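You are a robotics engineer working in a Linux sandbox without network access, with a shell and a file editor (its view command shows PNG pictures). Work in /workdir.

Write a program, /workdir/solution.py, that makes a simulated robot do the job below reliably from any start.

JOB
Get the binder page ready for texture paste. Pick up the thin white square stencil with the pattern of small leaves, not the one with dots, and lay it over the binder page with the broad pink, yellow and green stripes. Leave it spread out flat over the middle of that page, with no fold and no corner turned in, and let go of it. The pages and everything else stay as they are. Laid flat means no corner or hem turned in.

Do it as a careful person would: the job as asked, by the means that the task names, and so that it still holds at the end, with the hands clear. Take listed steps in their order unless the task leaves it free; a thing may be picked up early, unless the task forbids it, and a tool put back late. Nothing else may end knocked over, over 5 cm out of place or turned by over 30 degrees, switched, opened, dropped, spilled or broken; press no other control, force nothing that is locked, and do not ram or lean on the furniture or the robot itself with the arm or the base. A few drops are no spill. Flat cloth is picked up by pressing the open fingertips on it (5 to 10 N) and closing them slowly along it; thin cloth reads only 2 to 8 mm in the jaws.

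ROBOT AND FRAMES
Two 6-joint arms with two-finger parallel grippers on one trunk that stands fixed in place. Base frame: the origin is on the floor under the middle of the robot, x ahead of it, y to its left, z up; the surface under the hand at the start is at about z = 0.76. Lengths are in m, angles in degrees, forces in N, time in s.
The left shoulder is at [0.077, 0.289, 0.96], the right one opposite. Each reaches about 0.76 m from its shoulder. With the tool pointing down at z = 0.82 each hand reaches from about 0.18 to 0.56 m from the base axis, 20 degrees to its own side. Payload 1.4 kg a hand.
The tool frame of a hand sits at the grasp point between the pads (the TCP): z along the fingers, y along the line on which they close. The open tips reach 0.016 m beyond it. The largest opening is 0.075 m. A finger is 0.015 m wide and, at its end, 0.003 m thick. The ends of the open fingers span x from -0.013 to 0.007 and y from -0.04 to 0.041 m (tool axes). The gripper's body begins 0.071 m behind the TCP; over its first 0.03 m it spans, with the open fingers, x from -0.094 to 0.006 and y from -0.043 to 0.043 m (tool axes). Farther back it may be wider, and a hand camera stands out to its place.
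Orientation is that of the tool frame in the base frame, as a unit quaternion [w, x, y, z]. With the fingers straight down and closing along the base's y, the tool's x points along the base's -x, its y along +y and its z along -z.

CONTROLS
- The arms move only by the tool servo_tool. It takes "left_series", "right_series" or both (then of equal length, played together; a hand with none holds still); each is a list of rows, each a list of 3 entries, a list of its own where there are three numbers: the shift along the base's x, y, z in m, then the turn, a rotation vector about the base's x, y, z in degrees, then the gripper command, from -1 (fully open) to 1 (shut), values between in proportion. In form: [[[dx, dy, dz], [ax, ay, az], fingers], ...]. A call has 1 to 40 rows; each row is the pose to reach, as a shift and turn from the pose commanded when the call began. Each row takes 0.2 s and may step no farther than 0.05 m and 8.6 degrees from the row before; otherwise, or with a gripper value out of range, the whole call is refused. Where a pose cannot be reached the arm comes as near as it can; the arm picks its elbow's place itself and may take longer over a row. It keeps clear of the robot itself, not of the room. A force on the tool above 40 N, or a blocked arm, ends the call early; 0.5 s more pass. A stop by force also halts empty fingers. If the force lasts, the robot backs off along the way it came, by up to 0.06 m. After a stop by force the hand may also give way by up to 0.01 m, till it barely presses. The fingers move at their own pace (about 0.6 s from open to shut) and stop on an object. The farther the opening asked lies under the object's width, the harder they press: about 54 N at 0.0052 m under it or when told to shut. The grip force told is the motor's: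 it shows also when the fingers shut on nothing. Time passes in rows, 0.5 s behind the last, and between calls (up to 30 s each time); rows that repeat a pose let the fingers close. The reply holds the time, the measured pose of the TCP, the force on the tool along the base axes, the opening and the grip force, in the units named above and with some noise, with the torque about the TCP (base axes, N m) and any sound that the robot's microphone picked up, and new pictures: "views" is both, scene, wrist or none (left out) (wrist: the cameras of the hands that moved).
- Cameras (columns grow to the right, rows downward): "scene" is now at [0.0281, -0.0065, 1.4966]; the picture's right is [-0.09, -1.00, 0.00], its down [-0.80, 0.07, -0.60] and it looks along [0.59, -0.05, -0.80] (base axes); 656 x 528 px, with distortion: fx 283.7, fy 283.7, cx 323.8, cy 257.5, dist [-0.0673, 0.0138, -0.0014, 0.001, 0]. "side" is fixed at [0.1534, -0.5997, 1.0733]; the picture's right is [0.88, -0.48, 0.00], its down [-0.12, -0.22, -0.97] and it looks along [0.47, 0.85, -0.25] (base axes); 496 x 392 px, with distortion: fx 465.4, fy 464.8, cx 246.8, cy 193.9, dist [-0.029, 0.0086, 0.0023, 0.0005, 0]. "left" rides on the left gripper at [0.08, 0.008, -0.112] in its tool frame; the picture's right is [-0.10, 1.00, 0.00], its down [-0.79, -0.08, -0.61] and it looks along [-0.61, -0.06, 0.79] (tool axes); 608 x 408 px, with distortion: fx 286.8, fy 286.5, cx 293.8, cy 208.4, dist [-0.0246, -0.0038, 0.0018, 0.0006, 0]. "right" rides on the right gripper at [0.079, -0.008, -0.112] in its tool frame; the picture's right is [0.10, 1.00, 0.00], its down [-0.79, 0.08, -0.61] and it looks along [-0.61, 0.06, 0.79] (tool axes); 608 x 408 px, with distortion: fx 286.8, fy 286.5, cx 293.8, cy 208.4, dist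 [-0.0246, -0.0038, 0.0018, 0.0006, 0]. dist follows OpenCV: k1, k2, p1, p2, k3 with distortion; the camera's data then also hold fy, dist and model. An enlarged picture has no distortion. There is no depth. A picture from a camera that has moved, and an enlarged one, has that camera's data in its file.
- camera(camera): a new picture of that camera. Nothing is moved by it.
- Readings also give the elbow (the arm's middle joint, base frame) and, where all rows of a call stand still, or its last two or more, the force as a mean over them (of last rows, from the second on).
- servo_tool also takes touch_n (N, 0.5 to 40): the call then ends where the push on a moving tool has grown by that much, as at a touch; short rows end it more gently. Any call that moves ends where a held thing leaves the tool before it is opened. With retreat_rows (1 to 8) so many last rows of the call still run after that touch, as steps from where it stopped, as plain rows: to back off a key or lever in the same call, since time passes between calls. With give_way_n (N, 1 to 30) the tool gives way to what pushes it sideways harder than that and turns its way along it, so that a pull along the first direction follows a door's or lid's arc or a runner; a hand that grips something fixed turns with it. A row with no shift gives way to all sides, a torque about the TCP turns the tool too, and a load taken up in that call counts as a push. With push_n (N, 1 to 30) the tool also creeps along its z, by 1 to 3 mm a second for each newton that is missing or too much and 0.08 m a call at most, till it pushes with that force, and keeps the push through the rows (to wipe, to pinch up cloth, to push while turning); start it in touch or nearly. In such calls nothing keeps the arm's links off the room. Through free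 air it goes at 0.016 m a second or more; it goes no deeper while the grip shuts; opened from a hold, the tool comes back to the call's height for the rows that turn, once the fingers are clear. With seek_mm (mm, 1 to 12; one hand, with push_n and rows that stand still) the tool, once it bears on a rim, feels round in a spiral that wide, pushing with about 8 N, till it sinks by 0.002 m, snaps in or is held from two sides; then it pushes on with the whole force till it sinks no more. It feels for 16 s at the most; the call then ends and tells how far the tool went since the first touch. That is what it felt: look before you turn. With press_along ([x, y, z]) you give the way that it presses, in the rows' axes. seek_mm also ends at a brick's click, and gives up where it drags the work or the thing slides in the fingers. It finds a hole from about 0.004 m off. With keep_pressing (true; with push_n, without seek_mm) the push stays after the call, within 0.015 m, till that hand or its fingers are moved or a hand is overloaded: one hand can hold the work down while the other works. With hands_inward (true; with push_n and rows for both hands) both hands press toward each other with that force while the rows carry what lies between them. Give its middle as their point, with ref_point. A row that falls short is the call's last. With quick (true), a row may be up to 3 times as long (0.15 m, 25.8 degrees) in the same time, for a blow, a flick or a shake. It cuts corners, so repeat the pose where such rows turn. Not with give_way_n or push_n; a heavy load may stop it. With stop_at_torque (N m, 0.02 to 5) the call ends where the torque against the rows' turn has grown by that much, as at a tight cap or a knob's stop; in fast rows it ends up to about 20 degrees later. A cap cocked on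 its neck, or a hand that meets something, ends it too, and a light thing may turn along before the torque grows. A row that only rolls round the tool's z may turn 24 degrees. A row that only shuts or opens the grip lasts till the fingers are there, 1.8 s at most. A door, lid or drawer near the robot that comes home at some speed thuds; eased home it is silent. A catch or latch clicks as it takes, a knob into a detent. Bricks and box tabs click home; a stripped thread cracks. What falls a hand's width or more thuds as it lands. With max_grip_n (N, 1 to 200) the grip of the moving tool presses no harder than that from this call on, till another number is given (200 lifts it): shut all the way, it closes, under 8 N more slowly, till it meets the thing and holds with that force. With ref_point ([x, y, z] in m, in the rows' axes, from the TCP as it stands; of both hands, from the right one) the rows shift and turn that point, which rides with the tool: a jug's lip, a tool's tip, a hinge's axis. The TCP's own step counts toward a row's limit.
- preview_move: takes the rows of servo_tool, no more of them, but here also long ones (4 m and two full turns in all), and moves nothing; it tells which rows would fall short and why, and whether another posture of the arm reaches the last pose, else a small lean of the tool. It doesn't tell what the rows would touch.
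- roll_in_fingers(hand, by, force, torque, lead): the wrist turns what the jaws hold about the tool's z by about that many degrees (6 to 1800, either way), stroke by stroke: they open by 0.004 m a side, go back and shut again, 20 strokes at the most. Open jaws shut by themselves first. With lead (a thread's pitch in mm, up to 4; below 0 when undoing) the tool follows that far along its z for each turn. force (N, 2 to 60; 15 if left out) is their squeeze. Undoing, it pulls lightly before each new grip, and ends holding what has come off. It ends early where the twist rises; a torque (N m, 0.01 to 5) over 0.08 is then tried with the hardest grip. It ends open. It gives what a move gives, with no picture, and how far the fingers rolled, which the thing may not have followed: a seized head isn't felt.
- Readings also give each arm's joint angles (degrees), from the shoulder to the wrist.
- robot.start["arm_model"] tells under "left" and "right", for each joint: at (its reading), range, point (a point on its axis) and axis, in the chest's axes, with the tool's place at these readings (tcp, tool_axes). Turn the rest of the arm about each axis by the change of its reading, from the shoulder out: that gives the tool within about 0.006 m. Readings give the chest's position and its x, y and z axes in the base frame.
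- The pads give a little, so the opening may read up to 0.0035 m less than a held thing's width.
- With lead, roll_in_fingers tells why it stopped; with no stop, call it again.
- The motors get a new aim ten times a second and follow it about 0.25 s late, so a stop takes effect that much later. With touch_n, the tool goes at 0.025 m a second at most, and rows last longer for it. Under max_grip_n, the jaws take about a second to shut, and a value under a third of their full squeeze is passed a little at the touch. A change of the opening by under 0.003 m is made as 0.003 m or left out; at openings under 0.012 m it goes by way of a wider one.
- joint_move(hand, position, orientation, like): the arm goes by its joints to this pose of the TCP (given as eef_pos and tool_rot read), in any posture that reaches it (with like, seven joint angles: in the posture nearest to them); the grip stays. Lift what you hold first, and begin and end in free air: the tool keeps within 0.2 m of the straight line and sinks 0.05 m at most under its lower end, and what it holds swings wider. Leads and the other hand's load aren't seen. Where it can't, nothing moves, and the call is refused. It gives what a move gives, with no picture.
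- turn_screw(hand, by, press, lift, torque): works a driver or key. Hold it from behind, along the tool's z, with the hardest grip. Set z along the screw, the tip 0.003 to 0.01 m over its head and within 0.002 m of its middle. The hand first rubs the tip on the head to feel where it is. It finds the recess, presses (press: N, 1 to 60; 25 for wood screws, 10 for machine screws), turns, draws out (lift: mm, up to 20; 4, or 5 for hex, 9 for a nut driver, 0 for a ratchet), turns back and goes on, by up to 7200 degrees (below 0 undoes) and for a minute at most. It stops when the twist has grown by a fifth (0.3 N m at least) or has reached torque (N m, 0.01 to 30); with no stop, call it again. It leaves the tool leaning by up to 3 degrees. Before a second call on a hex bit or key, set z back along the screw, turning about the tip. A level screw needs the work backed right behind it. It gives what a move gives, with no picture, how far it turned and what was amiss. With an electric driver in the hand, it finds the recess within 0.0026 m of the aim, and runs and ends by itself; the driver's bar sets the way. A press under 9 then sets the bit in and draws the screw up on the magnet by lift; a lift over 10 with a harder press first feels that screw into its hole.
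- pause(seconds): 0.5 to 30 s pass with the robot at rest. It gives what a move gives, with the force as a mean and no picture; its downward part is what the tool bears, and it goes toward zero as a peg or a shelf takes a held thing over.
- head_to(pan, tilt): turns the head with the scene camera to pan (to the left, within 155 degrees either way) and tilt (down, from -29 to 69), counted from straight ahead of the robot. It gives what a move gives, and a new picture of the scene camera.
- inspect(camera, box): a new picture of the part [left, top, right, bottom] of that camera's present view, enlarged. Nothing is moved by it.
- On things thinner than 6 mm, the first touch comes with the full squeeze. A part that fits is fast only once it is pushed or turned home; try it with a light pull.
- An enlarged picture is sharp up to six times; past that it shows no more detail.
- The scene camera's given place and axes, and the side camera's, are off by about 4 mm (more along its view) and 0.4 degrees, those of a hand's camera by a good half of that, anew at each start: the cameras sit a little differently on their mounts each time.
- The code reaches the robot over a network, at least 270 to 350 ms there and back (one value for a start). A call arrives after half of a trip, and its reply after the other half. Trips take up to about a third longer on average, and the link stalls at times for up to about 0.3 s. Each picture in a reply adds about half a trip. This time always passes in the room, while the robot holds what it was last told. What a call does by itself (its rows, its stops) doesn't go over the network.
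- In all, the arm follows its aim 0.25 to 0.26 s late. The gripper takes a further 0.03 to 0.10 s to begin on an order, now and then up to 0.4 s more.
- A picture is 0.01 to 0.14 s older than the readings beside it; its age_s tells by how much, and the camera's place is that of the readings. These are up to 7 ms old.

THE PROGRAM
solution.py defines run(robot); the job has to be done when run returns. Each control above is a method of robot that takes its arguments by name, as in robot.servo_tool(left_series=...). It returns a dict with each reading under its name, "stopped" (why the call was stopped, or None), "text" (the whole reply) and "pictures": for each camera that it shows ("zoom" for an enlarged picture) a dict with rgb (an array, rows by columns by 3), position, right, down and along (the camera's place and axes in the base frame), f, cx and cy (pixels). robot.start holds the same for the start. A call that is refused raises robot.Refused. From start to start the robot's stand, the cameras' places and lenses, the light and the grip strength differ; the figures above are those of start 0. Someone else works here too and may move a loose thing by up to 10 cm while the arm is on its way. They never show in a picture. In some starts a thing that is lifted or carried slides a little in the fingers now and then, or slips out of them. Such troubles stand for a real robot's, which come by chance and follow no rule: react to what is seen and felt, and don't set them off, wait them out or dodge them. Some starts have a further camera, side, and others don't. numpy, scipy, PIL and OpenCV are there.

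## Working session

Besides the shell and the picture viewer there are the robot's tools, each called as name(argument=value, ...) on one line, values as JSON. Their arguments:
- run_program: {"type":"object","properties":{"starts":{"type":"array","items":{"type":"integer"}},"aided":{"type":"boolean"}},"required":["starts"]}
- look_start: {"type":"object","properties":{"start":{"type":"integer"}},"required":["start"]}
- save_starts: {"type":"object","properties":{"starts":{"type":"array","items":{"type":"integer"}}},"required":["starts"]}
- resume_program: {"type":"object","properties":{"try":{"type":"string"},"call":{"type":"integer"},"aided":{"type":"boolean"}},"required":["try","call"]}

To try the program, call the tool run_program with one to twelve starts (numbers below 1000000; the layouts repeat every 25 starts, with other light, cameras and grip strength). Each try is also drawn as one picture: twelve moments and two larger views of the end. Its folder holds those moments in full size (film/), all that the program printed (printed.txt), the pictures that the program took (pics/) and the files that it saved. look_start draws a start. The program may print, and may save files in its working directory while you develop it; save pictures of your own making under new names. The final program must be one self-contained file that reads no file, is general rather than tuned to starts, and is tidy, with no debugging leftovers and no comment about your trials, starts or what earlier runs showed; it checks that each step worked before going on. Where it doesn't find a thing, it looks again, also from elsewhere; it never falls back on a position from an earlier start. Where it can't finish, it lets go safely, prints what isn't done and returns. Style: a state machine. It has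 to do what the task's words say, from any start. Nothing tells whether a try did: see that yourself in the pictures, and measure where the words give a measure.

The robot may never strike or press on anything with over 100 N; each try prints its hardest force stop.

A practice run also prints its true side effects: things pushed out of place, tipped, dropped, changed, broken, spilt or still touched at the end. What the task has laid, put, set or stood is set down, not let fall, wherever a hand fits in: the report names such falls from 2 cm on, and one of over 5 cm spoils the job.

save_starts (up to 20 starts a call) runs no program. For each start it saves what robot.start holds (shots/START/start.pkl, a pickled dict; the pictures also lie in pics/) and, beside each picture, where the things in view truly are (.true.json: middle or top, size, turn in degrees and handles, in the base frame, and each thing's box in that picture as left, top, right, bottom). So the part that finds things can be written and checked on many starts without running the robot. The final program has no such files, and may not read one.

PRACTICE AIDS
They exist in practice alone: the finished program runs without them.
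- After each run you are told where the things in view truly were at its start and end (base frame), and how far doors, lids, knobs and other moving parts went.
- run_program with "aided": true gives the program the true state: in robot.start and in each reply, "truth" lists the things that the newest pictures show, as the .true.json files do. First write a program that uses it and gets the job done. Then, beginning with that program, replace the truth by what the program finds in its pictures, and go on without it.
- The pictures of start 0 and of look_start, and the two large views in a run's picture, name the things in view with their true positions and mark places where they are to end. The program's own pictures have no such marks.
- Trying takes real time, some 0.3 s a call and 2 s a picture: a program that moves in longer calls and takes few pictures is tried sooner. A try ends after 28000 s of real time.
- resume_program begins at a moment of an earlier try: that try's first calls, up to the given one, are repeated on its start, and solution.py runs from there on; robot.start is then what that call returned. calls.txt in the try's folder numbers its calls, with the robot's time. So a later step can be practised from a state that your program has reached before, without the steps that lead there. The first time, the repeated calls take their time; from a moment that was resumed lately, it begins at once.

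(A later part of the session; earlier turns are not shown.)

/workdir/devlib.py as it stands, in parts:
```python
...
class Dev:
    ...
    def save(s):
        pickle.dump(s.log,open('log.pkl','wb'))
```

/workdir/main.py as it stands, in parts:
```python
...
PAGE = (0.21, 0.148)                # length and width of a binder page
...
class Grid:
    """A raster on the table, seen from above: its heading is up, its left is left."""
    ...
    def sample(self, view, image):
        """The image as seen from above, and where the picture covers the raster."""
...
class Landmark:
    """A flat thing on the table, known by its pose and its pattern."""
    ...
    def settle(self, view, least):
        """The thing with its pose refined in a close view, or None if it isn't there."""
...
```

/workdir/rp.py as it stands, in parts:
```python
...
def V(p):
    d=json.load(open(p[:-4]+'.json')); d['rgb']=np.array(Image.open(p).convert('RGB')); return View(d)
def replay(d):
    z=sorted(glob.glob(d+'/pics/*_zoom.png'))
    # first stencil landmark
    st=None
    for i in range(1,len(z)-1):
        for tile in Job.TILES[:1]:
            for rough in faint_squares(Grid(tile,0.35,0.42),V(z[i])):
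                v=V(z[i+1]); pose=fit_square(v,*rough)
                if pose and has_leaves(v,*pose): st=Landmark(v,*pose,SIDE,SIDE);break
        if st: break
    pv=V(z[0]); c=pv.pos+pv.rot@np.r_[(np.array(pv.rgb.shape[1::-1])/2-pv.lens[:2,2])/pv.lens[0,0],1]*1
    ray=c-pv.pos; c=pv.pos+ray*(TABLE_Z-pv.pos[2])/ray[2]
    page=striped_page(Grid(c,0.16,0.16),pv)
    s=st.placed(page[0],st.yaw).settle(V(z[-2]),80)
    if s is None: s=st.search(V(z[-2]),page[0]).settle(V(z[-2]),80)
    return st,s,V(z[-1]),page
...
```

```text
truly, at the end (base frame, m): leaf stencil middle [0.601, -0.085, 0.762], its own corners [[0.523, -0.011, 0.766], [0.528, -0.163, 0.766], [0.68, -0.158, 0.762], [0.674, -0.005, 0.761]], 100% lying open; spot of the striped binder page top [0.602, -0.084, 0.76], turned -90.0 degrees; tall verse card middle [0.32, -0.45, 0.76], its own corners [[0.263, -0.432, 0.76], [0.288, -0.5, 0.76], [0.377, -0.468, 0.76], [0.352, -0.4, 0.76]], 100% lying open; ink blending tool middle [0.47, -0.5, 0.797], turned -90.0 degrees; coral ink pad lid middle [0.462, -0.582, 0.773], turned -97.0 degrees; coral ink pad middle [0.462, -0.582, 0.767], turned -97.0 degrees; paste spatula middle [0.541, -0.422, 0.769], turned 6.0 degrees; kraft card middle [0.5, 0.36, 0.761], its own corners [[0.452, 0.401, 0.761], [0.447, 0.326, 0.761], [0.548, 0.318, 0.761], [0.554, 0.394, 0.761]], 100% lying open; blank binder page middle [0.54, 0.505, 0.76], its own corners [[0.434, 0.577, 0.76], [0.436, 0.429, 0.76], [0.646, 0.433, 0.76], [0.644, 0.581, 0.76]], 100% lying open; teal ink pad lid middle [0.457, -0.681, 0.773], turned -85.0 degrees; seven-leaf sprig cutout middle [0.459, 0.208, 0.762], its own corners [[0.432, 0.226, 0.763], [0.441, 0.199, 0.762], [0.477, 0.191, 0.762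], [0.486, 0.213, 0.762]], 100% lying open; teal ink pad middle [0.457, -0.681, 0.767], turned -85.0 degrees; small lace butterfly middle [0.465, 0.19, 0.762], its own corners [[0.441, 0.21, 0.761], [0.441, 0.17, 0.762], [0.486, 0.161, 0.763], [0.491, 0.214, 0.761]], 100% lying open; heart print wing cutout middle [0.45, 0.181, 0.761], its own corners [[0.435, 0.202, 0.76], [0.426, 0.17, 0.761], [0.463, 0.147, 0.765], [0.477, 0.207, 0.76]], 100% lying open; long rose cutout middle [0.484, 0.198, 0.761], its own corners [[0.443, 0.226, 0.761], [0.471, 0.181, 0.761], [0.53, 0.176, 0.761], [0.466, 0.231, 0.761]], 100% lying open; thin-veined lace butterfly middle [0.493, 0.202, 0.762], its own corners [[0.473, 0.222, 0.763], [0.473, 0.186, 0.763], [0.513, 0.173, 0.762], [0.504, 0.235, 0.762]], 100% lying open
survey
judge
approach
press
pinch
lift
survey
judge
approach
press
pinch
lift
carry
lay
survey
judge
done: the stencil lies 2 mm from the middle of the page, spread out, and was seen to stand up by 11 mm

start 751: the program ran to its end; ended at 186 s after 126 calls; force stops 0; side effects: none; picture: runs/023_start751/film.png
truly, at the start (base frame, m): leaf stencil middle [0.38, -0.25, 0.76], its own corners [[0.3, -0.177, 0.76], [0.307, -0.33, 0.76], [0.46, -0.323, 0.76], [0.453, -0.17, 0.76]], 100% lying open; spot of the striped binder page top [0.602, -0.084, 0.76], turned -90.0 degrees; heart print wing cutout middle [0.45, 0.181, 0.761], its own corners [[0.435, 0.202, 0.76], [0.426, 0.17, 0.761], [0.463, 0.147, 0.765], [0.477, 0.207, 0.76]], 100% lying open; small lace butterfly middle [0.465, 0.19, 0.762], its own corners [[0.441, 0.21, 0.761], [0.441, 0.17, 0.762], [0.486, 0.161, 0.763], [0.491, 0.214, 0.761]], 100% lying open; seven-leaf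 sprig cutout middle [0.459, 0.208, 0.762], its own corners [[0.432, 0.226, 0.763], [0.441, 0.199, 0.762], [0.477, 0.191, 0.762], [0.486, 0.213, 0.762]], 100% lying open; jar lid middle [0.535, 0.073, 0.809], turned -78.0 degrees; long rose cutout middle [0.484, 0.198, 0.761], its own corners [[0.443, 0.226, 0.761], [0.471, 0.181, 0.761], [0.53, 0.176, 0.761], [0.466, 0.231, 0.761]], 100% lying open; thin-veined lace butterfly middle [0.493, 0.202, 0.762], its own corners [[0.473, 0.222, 0.763], [0.473, 0.186, 0.763], [0.513, 0.173, 0.762], [0.504, 0.235, 0.762]], 100% lying open; spotted lace butterfly middle [0.496, 0.202, 0.763], its own corners [[0.474, 0.222, 0.763], [0.474, 0.182, 0.763], [0.515, 0.164, 0.763], [0.515, 0.24, 0.763]], 100% lying open; texture paste jar middle [0.535, 0.073, 0.786], turned -78.0 degrees; narrow heart print cutout middle [0.502, 0.2, 0.76], its own corners [[0.478, 0.221, 0.76], [0.491, 0.173, 0.76], [0.504, 0.173, 0.76], [0.54, 0.212, 0.76]], 100% lying open; tall verse card middle [0.32, -0.45, 0.76], its own corners [[0.263, -0.432, 0.76], [0.288, -0.5, 0.76], [0.377, -0.468, 0.76], [0.352, -0.4, 0.76]], 100% lying open; long-winged lace butterfly middle [0.514, 0.213, 0.761], its own corners [[0.491, 0.23, 0.761], [0.496, 0.19, 0.762], [0.538, 0.19, 0.761], [0.529, 0.243, 0.762]], 100% lying open; word strip middle [0.557, 0.151, 0.762], its own corners [[0.51, 0.174, 0.761], [0.601, 0.121, 0.76], [0.605, 0.128, 0.76], [0.514, 0.181, 0.761]], 100% lying open; wide rose spray cutout middle [0.577, 0.143, 0.761], its own corners [[0.554, 0.169, 0.761], [0.558, 0.125, 0.76], [0.593, 0.108, 0.762], [0.598, 0.155, 0.76]], 100% lying open; paste spatula middle [0.541, -0.422, 0.769], turned 6.0 degrees
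truly, at the end (base frame, m): leaf stencil middle [0.603, -0.088, 0.762], its own corners [[0.525, -0.014, 0.765], [0.529, -0.166, 0.766], [0.681, -0.163, 0.762], [0.677, -0.01, 0.761]], 100% lying open; spot of the striped binder page top [0.602, -0.084, 0.76], turned -90.0 degrees; tall verse card middle [0.32, -0.45, 0.76], its own corners [[0.263, -0.432, 0.76], [0.288, -0.5, 0.76], [0.377, -0.468, 0.76], [0.352, -0.4, 0.76]], 100% lying open; ink blending tool middle [0.47, -0.5, 0.797], turned -90.0 degrees; coral ink pad lid middle [0.462, -0.582, 0.773], turned -97.0 degrees; coral ink pad middle [0.462, -0.582, 0.767], turned -97.0 degrees; kraft card middle [0.5, 0.36, 0.761], its own corners [[0.452, 0.401, 0.761], [0.447, 0.326, 0.761], [0.548, 0.318, 0.761], [0.554, 0.394, 0.761]], 100% lying open; paste spatula middle [0.541, -0.422, 0.769], turned 6.0 degrees; blank binder page middle [0.54, 0.505, 0.76], its own corners [[0.434, 0.577, 0.76], [0.436, 0.429, 0.76], [0.646, 0.433, 0.76], [0.644, 0.581, 0.76]], 100% lying open; teal ink pad lid middle [0.457, -0.681, 0.773], turned -85.0 degrees; seven-leaf sprig cutout middle [0.459, 0.208, 0.762], its own corners [[0.432, 0.226, 0.763], [0.441, 0.199, 0.762], [0.477, 0.191, 0.762], [0.486, 0.213, 0.762]], 100% lying open; teal ink pad middle [0.457, -0.681, 0.767], turned -85.0 degrees; small lace butterfly middle [0.465, 0.19, 0.762], its own corners [[0.441, 0.21, 0.761], [0.441, 0.17, 0.762], [0.486, 0.161, 0.763], [0.491, 0.214, 0.761]], 100% lying open; heart print wing cutout middle [0.45, 0.181, 0.761], its own corners [[0.435, 0.202, 0.76], [0.426, 0.17, 0.761], [0.463, 0.147, 0.765], [0.477, 0.207, 0.76]], 100% lying open; long rose cutout middle [0.484, 0.198, 0.761], its own corners [[0.443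, 0.226, 0.761], [0.471, 0.181, 0.761], [0.53, 0.176, 0.761], [0.466, 0.231, 0.761]], 100% lying open; thin-veined lace butterfly middle [0.493, 0.202, 0.762], its own corners [[0.473, 0.222, 0.763], [0.473, 0.186, 0.763], [0.513, 0.173, 0.762], [0.504, 0.235, 0.762]], 100% lying open
survey
judge
approach
press
pinch
lift
survey
judge
approach
press
pinch
lift
survey
judge
approach
press
pinch
lift
carry
lay
survey
judge
done: the stencil lies 5 mm from the middle of the page, spread out, and was seen to stand up by 10 mm

start 862: the program ran to its end; ended at 90 s after 58 calls; force stops 0; side effects: none; picture: runs/023_start862/film.png
truly, at the start (base frame, m): leaf stencil middle [0.38, -0.2, 0.76], its own corners [[0.3, -0.127, 0.76], [0.307, -0.28, 0.76], [0.46, -0.273, 0.76], [0.453, -0.12, 0.76]], 100% lying open; spot of the striped binder page top [0.602, -0.034, 0.76], turned -90.0 degrees; jar lid middle [0.535, 0.123, 0.809], turned -78.0 degrees; heart print wing cutout middle [0.45, 0.231, 0.761], its own corners [[0.435, 0.252, 0.76], [0.426, 0.22, 0.761], [0.463, 0.197, 0.765], [0.477, 0.257, 0.76]], 100% lying open; tall verse card middle [0.32, -0.4, 0.76], its own corners [[0.263, -0.382, 0.76], [0.288, -0.45, 0.76], [0.377, -0.418, 0.76], [0.352, -0.35, 0.76]], 100% lying open; small lace butterfly middle [0.465, 0.24, 0.762], its own corners [[0.441, 0.26, 0.761], [0.441, 0.22, 0.762], [0.486, 0.211, 0.763], [0.491, 0.264, 0.761]], 100% lying open; texture paste jar middle [0.535, 0.123, 0.786], turned -78.0 degrees; rainbow binder page middle [0.605, -0.179, 0.761], its own corners [[0.5, -0.106, 0.761], [0.5, -0.252, 0.761], [0.71, -0.252, 0.761], [0.71, -0.107, 0.761]], 100% lying open; seven-leaf sprig cutout middle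 [0.459, 0.258, 0.762], its own corners [[0.432, 0.276, 0.763], [0.441, 0.249, 0.762], [0.477, 0.241, 0.762], [0.486, 0.263, 0.762]], 100% lying open; striped binder page middle [0.602, -0.034, 0.761], its own corners [[0.495, 0.037, 0.761], [0.5, -0.111, 0.762], [0.709, -0.104, 0.761], [0.704, 0.044, 0.761]], 100% lying open; long rose cutout middle [0.484, 0.248, 0.761], its own corners [[0.443, 0.276, 0.761], [0.471, 0.231, 0.761], [0.53, 0.226, 0.761], [0.466, 0.281, 0.761]], 100% lying open; thin-veined lace butterfly middle [0.493, 0.252, 0.762], its own corners [[0.473, 0.272, 0.763], [0.473, 0.236, 0.763], [0.513, 0.223, 0.762], [0.504, 0.285, 0.762]], 100% lying open; spotted lace butterfly middle [0.496, 0.252, 0.763], its own corners [[0.474, 0.272, 0.763], [0.474, 0.232, 0.763], [0.515, 0.214, 0.763], [0.515, 0.29, 0.763]], 100% lying open; narrow heart print cutout middle [0.502, 0.25, 0.76], its own corners [[0.478, 0.271, 0.76], [0.491, 0.223, 0.76], [0.504, 0.223, 0.76], [0.54, 0.262, 0.76]], 100% lying open; paste spatula middle [0.541, -0.372, 0.769], turned 6.0 degrees; long-winged lace butterfly middle [0.514, 0.263, 0.761], its own corners [[0.491, 0.28, 0.761], [0.496, 0.24, 0.762], [0.538, 0.24, 0.761], [0.529, 0.293, 0.762]], 100% lying open
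truly, at the end (base frame, m): leaf stencil middle [0.601, -0.032, 0.762], its own corners [[0.524, 0.043, 0.765], [0.525, -0.109, 0.764], [0.678, -0.107, 0.762], [0.676, 0.045, 0.761]], 100% lying open; spot of the striped binder page top [0.602, -0.034, 0.76], turned -90.0 degrees; tall verse card middle [0.32, -0.4, 0.76], its own corners [[0.263, -0.382, 0.76], [0.288, -0.45, 0.76], [0.377, -0.418, 0.76], [0.352, -0.35, 0.76]], 100% lying open; ink blending tool middle [0.47, -0.45, 0.797], turned -90.0 degrees; coral ink pad lid middle [0.462, -0.532, 0.773], turned -97.0 degrees; coral ink pad middle [0.462, -0.532, 0.767], turned -97.0 degrees; kraft card middle [0.5, 0.41, 0.761], its own corners [[0.452, 0.451, 0.761], [0.447, 0.376, 0.761], [0.548, 0.368, 0.761], [0.554, 0.444, 0.761]], 100% lying open; paste spatula middle [0.541, -0.372, 0.769], turned 6.0 degrees; teal ink pad lid middle [0.457, -0.631, 0.773], turned -85.0 degrees; seven-leaf sprig cutout middle [0.459, 0.258, 0.762], its own corners [[0.432, 0.276, 0.763], [0.441, 0.249, 0.762], [0.477, 0.241, 0.762], [0.486, 0.263, 0.762]], 100% lying open; teal ink pad middle [0.457, -0.631, 0.767], turned -85.0 degrees; heart print wing cutout middle [0.45, 0.231, 0.761], its own corners [[0.435, 0.252, 0.76], [0.426, 0.22, 0.761], [0.463, 0.197, 0.765], [0.477, 0.257, 0.76]], 100% lying open; small lace butterfly middle [0.465, 0.24, 0.762], its own corners [[0.441, 0.26, 0.761], [0.441, 0.22, 0.762], [0.486, 0.211, 0.763], [0.491, 0.264, 0.761]], 100% lying open; long rose cutout middle [0.484, 0.248, 0.761], its own corners [[0.443, 0.276, 0.761], [0.471, 0.231, 0.761], [0.53, 0.226, 0.761], [0.466, 0.281, 0.761]], 100% lying open; thin-veined lace butterfly middle [0.493, 0.252, 0.762], its own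 corners [[0.473, 0.272, 0.763], [0.473, 0.236, 0.763], [0.513, 0.223, 0.762], [0.504, 0.285, 0.762]], 100% lying open; blank binder page middle [0.54, 0.555, 0.76], its own corners [[0.434, 0.627, 0.76], [0.436, 0.479, 0.76], [0.646, 0.483, 0.76], [0.644, 0.631, 0.76]], 100% lying open
survey
judge
approach
press
pinch
lift
carry
lay
survey
judge
done: the stencil lies 2 mm from the middle of the page, spread out, and was seen to stand up by 9 mm

start 973: the program ran to its end; ended at 95 s after 58 calls; force stops 0; side effects: none; picture: runs/023_start973/film.png
truly, at the start (base frame, m): leaf stencil middle [0.38, -0.2, 0.76], its own corners [[0.3, -0.127, 0.76], [0.307, -0.28, 0.76], [0.46, -0.273, 0.76], [0.453, -0.12, 0.76]], 100% lying open; spot of the striped binder page top [0.602, -0.034, 0.76], turned -90.0 degrees; jar lid middle [0.535, 0.123, 0.809], turned -78.0 degrees; heart print wing cutout middle [0.45, 0.231, 0.761], its own corners [[0.435, 0.252, 0.76], [0.426, 0.22, 0.761], [0.463, 0.197, 0.765], [0.477, 0.257, 0.76]], 100% lying open; small lace butterfly middle [0.465, 0.24, 0.762], its own corners [[0.441, 0.26, 0.761], [0.441, 0.22, 0.762], [0.486, 0.211, 0.763], [0.491, 0.265, 0.761]], 100% lying open; seven-leaf sprig cutout middle [0.459, 0.258, 0.762], its own corners [[0.432, 0.276, 0.763], [0.441, 0.25, 0.762], [0.477, 0.241, 0.762], [0.486, 0.263, 0.762]], 100% lying open; texture paste jar middle [0.535, 0.123, 0.786], turned -78.0 degrees; long rose cutout middle [0.484, 0.248, 0.761], its own corners [[0.443, 0.276, 0.761], [0.471, 0.231, 0.761], [0.53, 0.226, 0.761], [0.466, 0.281, 0.761]], 100% lying open; thin-veined lace butterfly middle [0.493, 0.252, 0.762], its own corners [[0.472, 0.272, 0.763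], [0.472, 0.237, 0.763], [0.513, 0.223, 0.762], [0.504, 0.285, 0.762]], 100% lying open; spotted lace butterfly middle [0.496, 0.252, 0.763], its own corners [[0.474, 0.272, 0.763], [0.474, 0.232, 0.763], [0.515, 0.214, 0.763], [0.515, 0.29, 0.763]], 100% lying open; narrow heart print cutout middle [0.502, 0.251, 0.76], its own corners [[0.477, 0.271, 0.76], [0.491, 0.223, 0.76], [0.504, 0.223, 0.76], [0.54, 0.262, 0.76]], 100% lying open; long-winged lace butterfly middle [0.514, 0.263, 0.761], its own corners [[0.491, 0.28, 0.761], [0.496, 0.24, 0.762], [0.538, 0.24, 0.761], [0.529, 0.294, 0.762]], 100% lying open; word strip middle [0.557, 0.201, 0.762], its own corners [[0.51, 0.224, 0.761], [0.601, 0.171, 0.76], [0.605, 0.178, 0.76], [0.514, 0.231, 0.761]], 100% lying open; tall verse card middle [0.32, -0.4, 0.76], its own corners [[0.263, -0.382, 0.76], [0.288, -0.45, 0.76], [0.377, -0.418, 0.76], [0.352, -0.35, 0.76]], 100% lying open; wide rose spray cutout middle [0.577, 0.193, 0.761], its own corners [[0.554, 0.219, 0.761], [0.558, 0.175, 0.76], [0.593, 0.158, 0.762], [0.598, 0.206, 0.76]], 100% lying open; rainbow binder page middle [0.605, -0.179, 0.761], its own corners [[0.5, -0.106, 0.761], [0.5, -0.252, 0.761], [0.71, -0.252, 0.761], [0.71, -0.106, 0.761]], 100% lying open
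truly, at the end (base frame, m): leaf stencil middle [0.605, -0.035, 0.762], its own corners [[0.526, 0.039, 0.763], [0.532, -0.113, 0.767], [0.684, -0.108, 0.762], [0.679, 0.044, 0.761]], 100% lying open; spot of the striped binder page top [0.602, -0.034, 0.76], turned -90.0 degrees; tall verse card middle [0.32, -0.4, 0.76], its own corners [[0.263, -0.382, 0.76], [0.288, -0.45, 0.76], [0.377, -0.418, 0.76], [0.352, -0.35, 0.76]], 100% lying open; ink blending tool middle [0.47, -0.45, 0.797], turned -90.0 degrees; coral ink pad lid middle [0.462, -0.532, 0.773], turned -97.0 degrees; coral ink pad middle [0.462, -0.532, 0.767], turned -97.0 degrees; kraft card middle [0.5, 0.41, 0.761], its own corners [[0.452, 0.451, 0.761], [0.446, 0.376, 0.761], [0.548, 0.369, 0.761], [0.554, 0.444, 0.761]], 100% lying open; teal ink pad lid middle [0.457, -0.631, 0.773], turned -85.0 degrees; paste spatula middle [0.542, -0.372, 0.769], turned 6.0 degrees; teal ink pad middle [0.457, -0.631, 0.767], turned -85.0 degrees; seven-leaf sprig cutout middle [0.459, 0.258, 0.762], its own corners [[0.432, 0.276, 0.763], [0.441, 0.25, 0.762], [0.477, 0.241, 0.762], [0.486, 0.263, 0.762]], 100% lying open; heart print wing cutout middle [0.45, 0.231, 0.761], its own corners [[0.435, 0.252, 0.76], [0.426, 0.22, 0.761], [0.463, 0.197, 0.765], [0.477, 0.257, 0.76]], 100% lying open; small lace butterfly middle [0.465, 0.24, 0.762], its own corners [[0.441, 0.26, 0.761], [0.441, 0.22, 0.762], [0.486, 0.211, 0.763], [0.491, 0.265, 0.761]], 100% lying open; long rose cutout middle [0.484, 0.248, 0.761], its own corners [[0.443, 0.276, 0.761], [0.471, 0.231, 0.761], [0.53, 0.226, 0.761], [0.466, 0.281, 0.761]], 100% lying open; thin-veined lace butterfly middle [0.493, 0.252, 0.762], its own corners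 [[0.472, 0.272, 0.763], [0.472, 0.237, 0.763], [0.513, 0.223, 0.762], [0.504, 0.285, 0.762]], 100% lying open; spotted lace butterfly middle [0.496, 0.252, 0.763], its own corners [[0.474, 0.272, 0.763], [0.474, 0.232, 0.763], [0.515, 0.214, 0.763], [0.515, 0.29, 0.763]], 100% lying open
survey
judge
approach
press
pinch
lift
carry
lay
survey
judge
done: the stencil lies 5 mm from the middle of the page, spread out, and was seen to stand up by 9 mm

start 1084: the program ran to its end; ended at 94 s after 56 calls; force stops 0; side effects: none; picture: runs/023_start1084/film.png
truly, at the start (base frame, m): leaf stencil middle [0.38, -0.25, 0.76], its own corners [[0.3, -0.177, 0.76], [0.307, -0.33, 0.76], [0.46, -0.323, 0.76], [0.453, -0.17, 0.76]], 100% lying open; spot of the striped binder page top [0.602, -0.084, 0.76], turned -90.0 degrees; heart print wing cutout middle [0.45, 0.181, 0.761], its own corners [[0.435, 0.202, 0.76], [0.426, 0.17, 0.761], [0.463, 0.147, 0.765], [0.477, 0.207, 0.76]], 100% lying open; jar lid middle [0.535, 0.073, 0.809], turned -78.0 degrees; small lace butterfly middle [0.465, 0.19, 0.762], its own corners [[0.441, 0.21, 0.761], [0.441, 0.17, 0.762], [0.486, 0.161, 0.763], [0.491, 0.214, 0.761]], 100% lying open; seven-leaf sprig cutout middle [0.459, 0.208, 0.762], its own corners [[0.432, 0.226, 0.763], [0.441, 0.199, 0.762], [0.477, 0.191, 0.762], [0.486, 0.213, 0.762]], 100% lying open; long rose cutout middle [0.484, 0.198, 0.761], its own corners [[0.443, 0.226, 0.761], [0.471, 0.181, 0.761], [0.53, 0.176, 0.761], [0.466, 0.231, 0.761]], 100% lying open; texture paste jar middle [0.535, 0.073, 0.786], turned -78.0 degrees; thin-veined lace butterfly middle [0.493, 0.202, 0.762], its own corners [[0.473, 0.222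, 0.763], [0.473, 0.186, 0.763], [0.513, 0.173, 0.762], [0.504, 0.235, 0.762]], 100% lying open; spotted lace butterfly middle [0.496, 0.202, 0.763], its own corners [[0.474, 0.222, 0.763], [0.474, 0.182, 0.763], [0.515, 0.164, 0.763], [0.515, 0.24, 0.763]], 100% lying open; narrow heart print cutout middle [0.502, 0.2, 0.76], its own corners [[0.478, 0.221, 0.76], [0.491, 0.173, 0.76], [0.504, 0.173, 0.76], [0.54, 0.212, 0.76]], 100% lying open; long-winged lace butterfly middle [0.514, 0.213, 0.761], its own corners [[0.491, 0.23, 0.761], [0.496, 0.19, 0.762], [0.538, 0.19, 0.761], [0.529, 0.243, 0.762]], 100% lying open; word strip middle [0.557, 0.151, 0.762], its own corners [[0.51, 0.174, 0.761], [0.601, 0.121, 0.76], [0.605, 0.128, 0.76], [0.514, 0.181, 0.761]], 100% lying open; wide rose spray cutout middle [0.577, 0.143, 0.761], its own corners [[0.554, 0.169, 0.761], [0.558, 0.125, 0.76], [0.593, 0.108, 0.762], [0.598, 0.155, 0.76]], 100% lying open; rainbow binder page middle [0.605, -0.229, 0.761], its own corners [[0.5, -0.156, 0.761], [0.5, -0.302, 0.761], [0.71, -0.302, 0.761], [0.71, -0.157, 0.761]], 100% lying open; tall verse card middle [0.32, -0.45, 0.76], its own corners [[0.263, -0.432, 0.76], [0.288, -0.5, 0.76], [0.377, -0.468, 0.76], [0.352, -0.4, 0.76]], 100% lying open
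truly, at the end (base frame, m): leaf stencil middle [0.598, -0.089, 0.762], its own corners [[0.521, -0.013, 0.766], [0.523, -0.165, 0.765], [0.675, -0.164, 0.762], [0.673, -0.011, 0.761]], 100% lying open; spot of the striped binder page top [0.602, -0.084, 0.76], turned -90.0 degrees; tall verse card middle [0.32, -0.45, 0.76], its own corners [[0.263, -0.432, 0.76], [0.288, -0.5, 0.76], [0.377, -0.468, 0.76], [0.352, -0.4, 0.76]], 100% lying open; ink blending tool middle [0.47, -0.5, 0.797], turned -90.0 degrees; coral ink pad lid middle [0.462, -0.582, 0.773], turned -97.0 degrees; coral ink pad middle [0.462, -0.582, 0.767], turned -97.0 degrees; paste spatula middle [0.541, -0.422, 0.769], turned 6.0 degrees; kraft card middle [0.5, 0.36, 0.761], its own corners [[0.452, 0.401, 0.761], [0.447, 0.326, 0.761], [0.548, 0.318, 0.761], [0.554, 0.394, 0.761]], 100% lying open; blank binder page middle [0.54, 0.505, 0.76], its own corners [[0.434, 0.577, 0.76], [0.436, 0.429, 0.76], [0.646, 0.433, 0.76], [0.644, 0.581, 0.76]], 100% lying open; teal ink pad lid middle [0.457, -0.681, 0.773], turned -85.0 degrees; teal ink pad middle [0.457, -0.681, 0.767], turned -85.0 degrees; seven-leaf sprig cutout middle [0.459, 0.208, 0.762], its own corners [[0.432, 0.226, 0.763], [0.441, 0.199, 0.762], [0.477, 0.191, 0.762], [0.486, 0.213, 0.762]], 100% lying open; small lace butterfly middle [0.465, 0.19, 0.762], its own corners [[0.441, 0.21, 0.761], [0.441, 0.17, 0.762], [0.486, 0.161, 0.763], [0.491, 0.214, 0.761]], 100% lying open; heart print wing cutout middle [0.45, 0.181, 0.761], its own corners [[0.435, 0.202, 0.76], [0.426, 0.17, 0.761], [0.463, 0.147, 0.765], [0.477, 0.207, 0.76]], 100% lying open; long rose cutout middle [0.484, 0.198, 0.761], its own corners [[0.443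, 0.226, 0.761], [0.471, 0.181, 0.761], [0.53, 0.176, 0.761], [0.466, 0.231, 0.761]], 100% lying open; thin-veined lace butterfly middle [0.493, 0.202, 0.762], its own corners [[0.473, 0.222, 0.763], [0.473, 0.186, 0.763], [0.513, 0.173, 0.762], [0.504, 0.235, 0.762]], 100% lying open
survey
judge
approach
press
pinch
lift
carry
lay
survey
judge
done: the stencil lies 5 mm from the middle of the page, spread out, and was seen to stand up by 12 mm

start 1195: the program ran to its end; ended at 92 s after 57 calls; force stops 0; side effects: none; picture: runs/023_start1195/film.png
truly, at the start (base frame, m): leaf stencil middle [0.38, -0.2, 0.76], its own corners [[0.3, -0.127, 0.76], [0.307, -0.28, 0.76], [0.46, -0.273, 0.76], [0.453, -0.12, 0.76]], 100% lying open; spot of the striped binder page top [0.602, -0.034, 0.76], turned -90.0 degrees; jar lid middle [0.535, 0.123, 0.809], turned -78.0 degrees; heart print wing cutout middle [0.45, 0.231, 0.761], its own corners [[0.435, 0.252, 0.76], [0.426, 0.22, 0.761], [0.463, 0.197, 0.765], [0.477, 0.257, 0.76]], 100% lying open; small lace butterfly middle [0.465, 0.24, 0.762], its own corners [[0.441, 0.26, 0.761], [0.441, 0.22, 0.762], [0.486, 0.211, 0.763], [0.491, 0.264, 0.761]], 100% lying open; texture paste jar middle [0.535, 0.123, 0.786], turned -78.0 degrees; seven-leaf sprig cutout middle [0.459, 0.258, 0.762], its own corners [[0.432, 0.276, 0.763], [0.441, 0.249, 0.762], [0.477, 0.241, 0.762], [0.486, 0.263, 0.762]], 100% lying open; long rose cutout middle [0.484, 0.248, 0.761], its own corners [[0.443, 0.276, 0.761], [0.471, 0.231, 0.761], [0.53, 0.226, 0.761], [0.466, 0.281, 0.761]], 100% lying open; thin-veined lace butterfly middle [0.493, 0.252, 0.762], its own corners [[0.473, 0.272, 0.763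], [0.473, 0.236, 0.763], [0.513, 0.223, 0.762], [0.504, 0.285, 0.762]], 100% lying open; spotted lace butterfly middle [0.496, 0.252, 0.763], its own corners [[0.474, 0.272, 0.763], [0.474, 0.232, 0.763], [0.515, 0.214, 0.763], [0.515, 0.29, 0.763]], 100% lying open; narrow heart print cutout middle [0.502, 0.25, 0.76], its own corners [[0.478, 0.271, 0.76], [0.491, 0.223, 0.76], [0.504, 0.223, 0.76], [0.54, 0.262, 0.76]], 100% lying open; long-winged lace butterfly middle [0.514, 0.263, 0.761], its own corners [[0.491, 0.28, 0.761], [0.496, 0.24, 0.762], [0.538, 0.24, 0.761], [0.529, 0.293, 0.762]], 100% lying open; word strip middle [0.557, 0.201, 0.762], its own corners [[0.51, 0.224, 0.761], [0.601, 0.171, 0.76], [0.605, 0.178, 0.76], [0.514, 0.231, 0.761]], 100% lying open; tall verse card middle [0.32, -0.4, 0.76], its own corners [[0.263, -0.382, 0.76], [0.288, -0.45, 0.76], [0.377, -0.418, 0.76], [0.352, -0.35, 0.76]], 100% lying open; wide rose spray cutout middle [0.577, 0.193, 0.761], its own corners [[0.554, 0.219, 0.761], [0.558, 0.175, 0.76], [0.593, 0.158, 0.762], [0.598, 0.205, 0.76]], 100% lying open; rainbow binder page middle [0.605, -0.179, 0.761], its own corners [[0.5, -0.106, 0.761], [0.5, -0.252, 0.761], [0.71, -0.252, 0.761], [0.71, -0.107, 0.761]], 100% lying open
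truly, at the end (base frame, m): leaf stencil middle [0.609, -0.034, 0.762], its own corners [[0.531, 0.041, 0.766], [0.534, -0.111, 0.765], [0.686, -0.109, 0.762], [0.684, 0.044, 0.761]], 100% lying open; spot of the striped binder page top [0.602, -0.034, 0.76], turned -90.0 degrees; tall verse card middle [0.32, -0.4, 0.76], its own corners [[0.263, -0.382, 0.76], [0.288, -0.45, 0.76], [0.377, -0.418, 0.76], [0.352, -0.35, 0.76]], 100% lying open; ink blending tool middle [0.47, -0.45, 0.797], turned -90.0 degrees; coral ink pad lid middle [0.462, -0.532, 0.773], turned -97.0 degrees; coral ink pad middle [0.462, -0.532, 0.767], turned -97.0 degrees; kraft card middle [0.5, 0.41, 0.761], its own corners [[0.452, 0.451, 0.761], [0.447, 0.376, 0.761], [0.548, 0.368, 0.761], [0.554, 0.444, 0.761]], 100% lying open; paste spatula middle [0.541, -0.372, 0.769], turned 6.0 degrees; teal ink pad lid middle [0.457, -0.631, 0.773], turned -85.0 degrees; teal ink pad middle [0.457, -0.631, 0.767], turned -85.0 degrees; seven-leaf sprig cutout middle [0.459, 0.258, 0.762], its own corners [[0.432, 0.276, 0.763], [0.441, 0.249, 0.762], [0.477, 0.241, 0.762], [0.486, 0.263, 0.762]], 100% lying open; heart print wing cutout middle [0.45, 0.231, 0.761], its own corners [[0.435, 0.252, 0.76], [0.426, 0.22, 0.761], [0.463, 0.197, 0.765], [0.477, 0.257, 0.76]], 100% lying open; small lace butterfly middle [0.465, 0.24, 0.762], its own corners [[0.441, 0.26, 0.761], [0.441, 0.22, 0.762], [0.486, 0.211, 0.763], [0.491, 0.264, 0.761]], 100% lying open; blank binder page middle [0.54, 0.555, 0.76], its own corners [[0.434, 0.627, 0.76], [0.436, 0.479, 0.76], [0.646, 0.483, 0.76], [0.644, 0.631, 0.76]], 100% lying open; long rose cutout middle [0.484, 0.248, 0.761], its own corners [[0.443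, 0.276, 0.761], [0.471, 0.231, 0.761], [0.53, 0.226, 0.761], [0.466, 0.281, 0.761]], 100% lying open; thin-veined lace butterfly middle [0.493, 0.252, 0.762], its own corners [[0.473, 0.272, 0.763], [0.473, 0.236, 0.763], [0.513, 0.223, 0.762], [0.504, 0.285, 0.762]], 100% lying open
survey
judge
approach
press
pinch
lift
carry
lay
survey
judge
done: the stencil lies 8 mm from the middle of the page, spread out, and was seen to stand up by 11 mm

start 2306: the program ran to its end; ended at 92 s after 58 calls; force stops 0; side effects: none; picture: runs/023_start2306/film.png
truly, at the start (base frame, m): leaf stencil middle [0.38, -0.15, 0.76], its own corners [[0.3, -0.077, 0.76], [0.307, -0.23, 0.76], [0.46, -0.223, 0.76], [0.453, -0.07, 0.76]], 100% lying open; spot of the striped binder page top [0.602, 0.016, 0.76], turned -90.0 degrees; jar lid middle [0.535, 0.173, 0.809], turned -78.0 degrees; heart print wing cutout middle [0.45, 0.281, 0.761], its own corners [[0.435, 0.302, 0.76], [0.426, 0.27, 0.761], [0.463, 0.247, 0.765], [0.477, 0.307, 0.76]], 100% lying open; texture paste jar middle [0.535, 0.173, 0.786], turned -78.0 degrees; tall verse card middle [0.32, -0.35, 0.76], its own corners [[0.263, -0.332, 0.76], [0.288, -0.4, 0.76], [0.377, -0.368, 0.76], [0.352, -0.3, 0.76]], 100% lying open; small lace butterfly middle [0.465, 0.29, 0.762], its own corners [[0.441, 0.31, 0.761], [0.441, 0.27, 0.762], [0.486, 0.261, 0.763], [0.491, 0.314, 0.761]], 100% lying open; seven-leaf sprig cutout middle [0.459, 0.308, 0.762], its own corners [[0.432, 0.326, 0.763], [0.441, 0.299, 0.762], [0.477, 0.291, 0.762], [0.486, 0.313, 0.762]], 100% lying open; long rose cutout middle [0.484, 0.298, 0.761], its own corners [[0.443, 0.326, 0.761], [0.471, 0.281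, 0.761], [0.53, 0.276, 0.761], [0.466, 0.331, 0.761]], 100% lying open; thin-veined lace butterfly middle [0.493, 0.302, 0.762], its own corners [[0.473, 0.322, 0.763], [0.473, 0.286, 0.763], [0.513, 0.273, 0.762], [0.504, 0.335, 0.762]], 100% lying open; spotted lace butterfly middle [0.496, 0.302, 0.763], its own corners [[0.474, 0.322, 0.763], [0.474, 0.282, 0.763], [0.515, 0.264, 0.763], [0.515, 0.34, 0.763]], 100% lying open; narrow heart print cutout middle [0.502, 0.3, 0.76], its own corners [[0.478, 0.321, 0.76], [0.491, 0.273, 0.76], [0.504, 0.273, 0.76], [0.54, 0.312, 0.76]], 100% lying open; long-winged lace butterfly middle [0.514, 0.313, 0.761], its own corners [[0.491, 0.33, 0.761], [0.496, 0.29, 0.762], [0.538, 0.29, 0.761], [0.529, 0.343, 0.762]], 100% lying open; word strip middle [0.557, 0.251, 0.762], its own corners [[0.51, 0.274, 0.761], [0.601, 0.221, 0.76], [0.605, 0.228, 0.76], [0.514, 0.281, 0.761]], 100% lying open; paste spatula middle [0.541, -0.322, 0.769], turned 6.0 degrees; ink blending tool middle [0.47, -0.4, 0.797], turned -90.0 degrees
truly, at the end (base frame, m): leaf stencil middle [0.603, 0.018, 0.762], its own corners [[0.525, 0.092, 0.767], [0.53, -0.061, 0.764], [0.682, -0.056, 0.762], [0.677, 0.097, 0.761]], 100% lying open; spot of the striped binder page top [0.602, 0.016, 0.76], turned -90.0 degrees; tall verse card middle [0.32, -0.35, 0.76], its own corners [[0.263, -0.332, 0.76], [0.288, -0.4, 0.76], [0.377, -0.368, 0.76], [0.352, -0.3, 0.76]], 100% lying open; ink blending tool middle [0.47, -0.4, 0.797], turned -90.0 degrees; coral ink pad lid middle [0.462, -0.482, 0.773], turned -97.0 degrees; coral ink pad middle [0.462, -0.482, 0.767], turned -97.0 degrees; kraft card middle [0.5, 0.46, 0.761], its own corners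 [[0.452, 0.501, 0.761], [0.447, 0.426, 0.761], [0.548, 0.418, 0.761], [0.554, 0.494, 0.761]], 100% lying open; teal ink pad lid middle [0.457, -0.581, 0.773], turned -85.0 degrees; seven-leaf sprig cutout middle [0.459, 0.308, 0.762], its own corners [[0.432, 0.326, 0.763], [0.441, 0.299, 0.762], [0.477, 0.291, 0.762], [0.486, 0.313, 0.762]], 100% lying open; teal ink pad middle [0.457, -0.581, 0.767], turned -85.0 degrees; heart print wing cutout middle [0.45, 0.281, 0.761], its own corners [[0.435, 0.302, 0.76], [0.426, 0.27, 0.761], [0.463, 0.247, 0.765], [0.477, 0.307, 0.76]], 100% lying open; small lace butterfly middle [0.465, 0.29, 0.762], its own corners [[0.441, 0.31, 0.761], [0.441, 0.27, 0.762], [0.486, 0.261, 0.763], [0.491, 0.314, 0.761]], 100% lying open; long rose cutout middle [0.484, 0.298, 0.761], its own corners [[0.443, 0.326, 0.761], [0.471, 0.281, 0.761], [0.53, 0.276, 0.761], [0.466, 0.331, 0.761]], 100% lying open; thin-veined lace butterfly middle [0.493, 0.302, 0.762], its own corners [[0.473, 0.322, 0.763], [0.473, 0.286, 0.763], [0.513, 0.273, 0.762], [0.504, 0.335, 0.762]], 100% lying open; spotted lace butterfly middle [0.496, 0.302, 0.763], its own corners [[0.474, 0.322, 0.763], [0.474, 0.282, 0.763], [0.515, 0.264, 0.763], [0.515, 0.34, 0.763]], 100% lying open; narrow heart print cutout middle [0.502, 0.3, 0.76], its own corners [[0.478, 0.321, 0.76], [0.491, 0.273, 0.76], [0.504, 0.273, 0.76], [0.54, 0.312, 0.76]], 100% lying open
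survey
judge
approach
press
pinch
lift
carry
lay
survey
judge
done: the stencil lies 4 mm from the middle of the page, spread out, and was seen to stand up by 8 mm

start 3418: the program ran to its end; ended at 87 s after 57 calls; force stops 0; side effects: none; picture: runs/023_start3418/film.png
truly, at the start (base frame, m): leaf stencil middle [0.38, -0.2, 0.76], its own corners [[0.3, -0.127, 0.76], [0.307, -0.28, 0.76], [0.46, -0.273, 0.76], [0.453, -0.12, 0.76]], 100% lying open; spot of the striped binder page top [0.602, -0.034, 0.76], turned -90.0 degrees; tall verse card middle [0.32, -0.4, 0.76], its own corners [[0.263, -0.382, 0.76], [0.288, -0.45, 0.76], [0.377, -0.418, 0.76], [0.352, -0.35, 0.76]], 100% lying open; heart print wing cutout middle [0.45, 0.231, 0.761], its own corners [[0.435, 0.252, 0.76], [0.426, 0.22, 0.761], [0.463, 0.197, 0.765], [0.477, 0.257, 0.76]], 100% lying open; jar lid middle [0.535, 0.123, 0.809], turned -78.0 degrees; small lace butterfly middle [0.465, 0.24, 0.762], its own corners [[0.441, 0.26, 0.761], [0.441, 0.22, 0.762], [0.486, 0.211, 0.763], [0.491, 0.264, 0.761]], 100% lying open; seven-leaf sprig cutout middle [0.459, 0.258, 0.762], its own corners [[0.432, 0.276, 0.763], [0.441, 0.249, 0.762], [0.477, 0.241, 0.762], [0.486, 0.263, 0.762]], 100% lying open; texture paste jar middle [0.535, 0.123, 0.786], turned -78.0 degrees; long rose cutout middle [0.484, 0.248, 0.761], its own corners [[0.443, 0.276, 0.761], [0.471, 0.231, 0.761], [0.53, 0.226, 0.761], [0.466, 0.281, 0.761]], 100% lying open; thin-veined lace butterfly middle [0.493, 0.252, 0.762], its own corners [[0.473, 0.272, 0.763], [0.473, 0.236, 0.763], [0.513, 0.223, 0.762], [0.504, 0.285, 0.762]], 100% lying open; spotted lace butterfly middle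 [0.496, 0.252, 0.763], its own corners [[0.474, 0.272, 0.763], [0.474, 0.232, 0.763], [0.515, 0.214, 0.763], [0.515, 0.29, 0.763]], 100% lying open; paste spatula middle [0.541, -0.372, 0.769], turned 6.0 degrees; narrow heart print cutout middle [0.502, 0.25, 0.76], its own corners [[0.478, 0.271, 0.76], [0.491, 0.223, 0.76], [0.504, 0.223, 0.76], [0.54, 0.262, 0.76]], 100% lying open; ink blending tool middle [0.47, -0.45, 0.797], turned -90.0 degrees; rainbow binder page middle [0.605, -0.179, 0.761], its own corners [[0.5, -0.106, 0.761], [0.5, -0.252, 0.761], [0.71, -0.252, 0.761], [0.71, -0.107, 0.761]], 100% lying open; long-winged lace butterfly middle [0.514, 0.263, 0.761], its own corners [[0.491, 0.28, 0.761], [0.496, 0.24, 0.762], [0.538, 0.24, 0.761], [0.529, 0.293, 0.762]], 100% lying open
truly, at the end (base frame, m): leaf stencil middle [0.6, -0.033, 0.762], its own corners [[0.523, 0.042, 0.765], [0.525, -0.11, 0.765], [0.677, -0.108, 0.762], [0.675, 0.044, 0.761]], 100% lying open; spot of the striped binder page top [0.602, -0.034, 0.76], turned -90.0 degrees; tall verse card middle [0.32, -0.4, 0.76], its own corners [[0.263, -0.382, 0.76], [0.288, -0.45, 0.76], [0.377, -0.418, 0.76], [0.352, -0.35, 0.76]], 100% lying open; ink blending tool middle [0.47, -0.45, 0.797], turned -90.0 degrees; coral ink pad lid middle [0.462, -0.532, 0.773], turned -97.0 degrees; coral ink pad middle [0.462, -0.532, 0.767], turned -97.0 degrees; kraft card middle [0.5, 0.41, 0.761], its own corners [[0.452, 0.451, 0.761], [0.447, 0.376, 0.761], [0.548, 0.368, 0.761], [0.554, 0.444, 0.761]], 100% lying open; paste spatula middle [0.541, -0.372, 0.769], turned 6.0 degrees; teal ink pad lid middle [0.457, -0.631, 0.773], turned -85.0 degrees; seven-leaf sprig cutout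 middle [0.459, 0.258, 0.762], its own corners [[0.432, 0.276, 0.763], [0.441, 0.249, 0.762], [0.477, 0.241, 0.762], [0.486, 0.263, 0.762]], 100% lying open; teal ink pad middle [0.457, -0.631, 0.767], turned -85.0 degrees; heart print wing cutout middle [0.45, 0.231, 0.761], its own corners [[0.435, 0.252, 0.76], [0.426, 0.22, 0.761], [0.463, 0.197, 0.765], [0.477, 0.257, 0.76]], 100% lying open; small lace butterfly middle [0.465, 0.24, 0.762], its own corners [[0.441, 0.26, 0.761], [0.441, 0.22, 0.762], [0.486, 0.211, 0.763], [0.491, 0.264, 0.761]], 100% lying open; long rose cutout middle [0.484, 0.248, 0.761], its own corners [[0.443, 0.276, 0.761], [0.471, 0.231, 0.761], [0.53, 0.226, 0.761], [0.466, 0.281, 0.761]], 100% lying open; blank binder page middle [0.54, 0.555, 0.76], its own corners [[0.434, 0.627, 0.76], [0.436, 0.479, 0.76], [0.646, 0.483, 0.76], [0.644, 0.631, 0.76]], 100% lying open; thin-veined lace butterfly middle [0.493, 0.252, 0.762], its own corners [[0.473, 0.272, 0.763], [0.473, 0.236, 0.763], [0.513, 0.223, 0.762], [0.504, 0.285, 0.762]], 100% lying open
survey
judge
approach
press
pinch
lift
carry
lay
survey
judge
done: the stencil lies 1 mm from the middle of the page, spread out, and was seen to stand up by 10 mm
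```

```bash
cd /workdir && cat > rp4.py <<'E'
from rp import *
ims=[]
for d in sorted(glob.glob('runs/023*'),key=lambda s:int(s.split('start')[1])):
    st,s,v,page=replay(d)
    z=sorted(glob.glob(d+'/pics/*_zoom.png'))
    L=Landmark(V(z[0]),*page,*PAGE); e=L.settle(V(z[-3]),30)
    print(d[9:],'page moved mm',(1000*(e.middle-L.middle)).round(1),'deg',round(e.yaw-L.yaw,1))
    g=Grid(page[0],0.125,0.125); vv=V(z[-3]); im=g.sample(vv,vv.rgb)[0].copy(); im=cv2.resize(im,None,fx=1.3,fy=1.3)
    cv2.putText(im,d.split('start')[1],(3,16),0,0.55,(0,0,0),1); ims.append(im)
Image.fromarray(np.vstack([np.hstack(ims[i:i+4]) for i in (0,4,8)])).save('rp.png')
rows=[]
for n in (539,640,751):
    fs=sorted(glob.glob(f'runs/023_start{n}/pics/*_right.png'))[1:]
    nums=[int(f.split('/')[-1][:3]) for f in fs]
    pick=[f for i,f in enumerate(fs) if i and nums[i]-nums[i-1]>12][:3]
    print(n,nums,[p[-13:] for p in pick])
    r=[cv2.resize(np.array(Image.open(p).convert('RGB')),(456,306)) for p in pick]
    rows.append(np.hstack(r+[np.zeros_like(r[0])]*(3-len(r))))
Image.fromarray(np.vstack(rows)).save('rp_b.png')
E
python3 rp4.py; cmp main.py solution.py && echo same
```

```text
start206 page moved mm [-0.6 -0.3] deg 0.2
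start317 page moved mm [-0.8  3.1] deg -2.0
start428 page moved mm [ 0.2 -0.2] deg 0.1
start539 page moved mm [-0.2 -0.4] deg 0.1
start640 page moved mm [ 0.  -0.1] deg 0.1
start751 page moved mm [-0.1 -0.1] deg -0.0
start862 page moved mm [-0.3 -0.3] deg 0.2
start973 page moved mm [0.1 1. ] deg -0.7
start1084 page moved mm [-0.2 -0.1] deg 0.0
start1195 page moved mm [0.8 0.5] deg -0.2
start2306 page moved mm [-0.1 -0.1] deg 0.2
start3418 page moved mm [-0. -0.] deg -0.0
539 [11, 13, 15, 18, 22, 24, 45, 67, 69, 71, 74, 78, 80, 101, 105, 107, 110] ['045_right.png', '067_right.png', '101_right.png']
640 [11, 13, 15, 18, 22, 24, 45, 54, 56, 58, 61, 65, 67, 88, 92, 95, 97] ['045_right.png', '088_right.png']
751 [10, 12, 14, 17, 21, 23, 46, 54, 56, 58, 61, 65, 67, 89, 97, 99, 101, 104, 107, 110, 129, 132, 135, 137] ['046_right.png', '089_right.png', '129_right.png']
same
```

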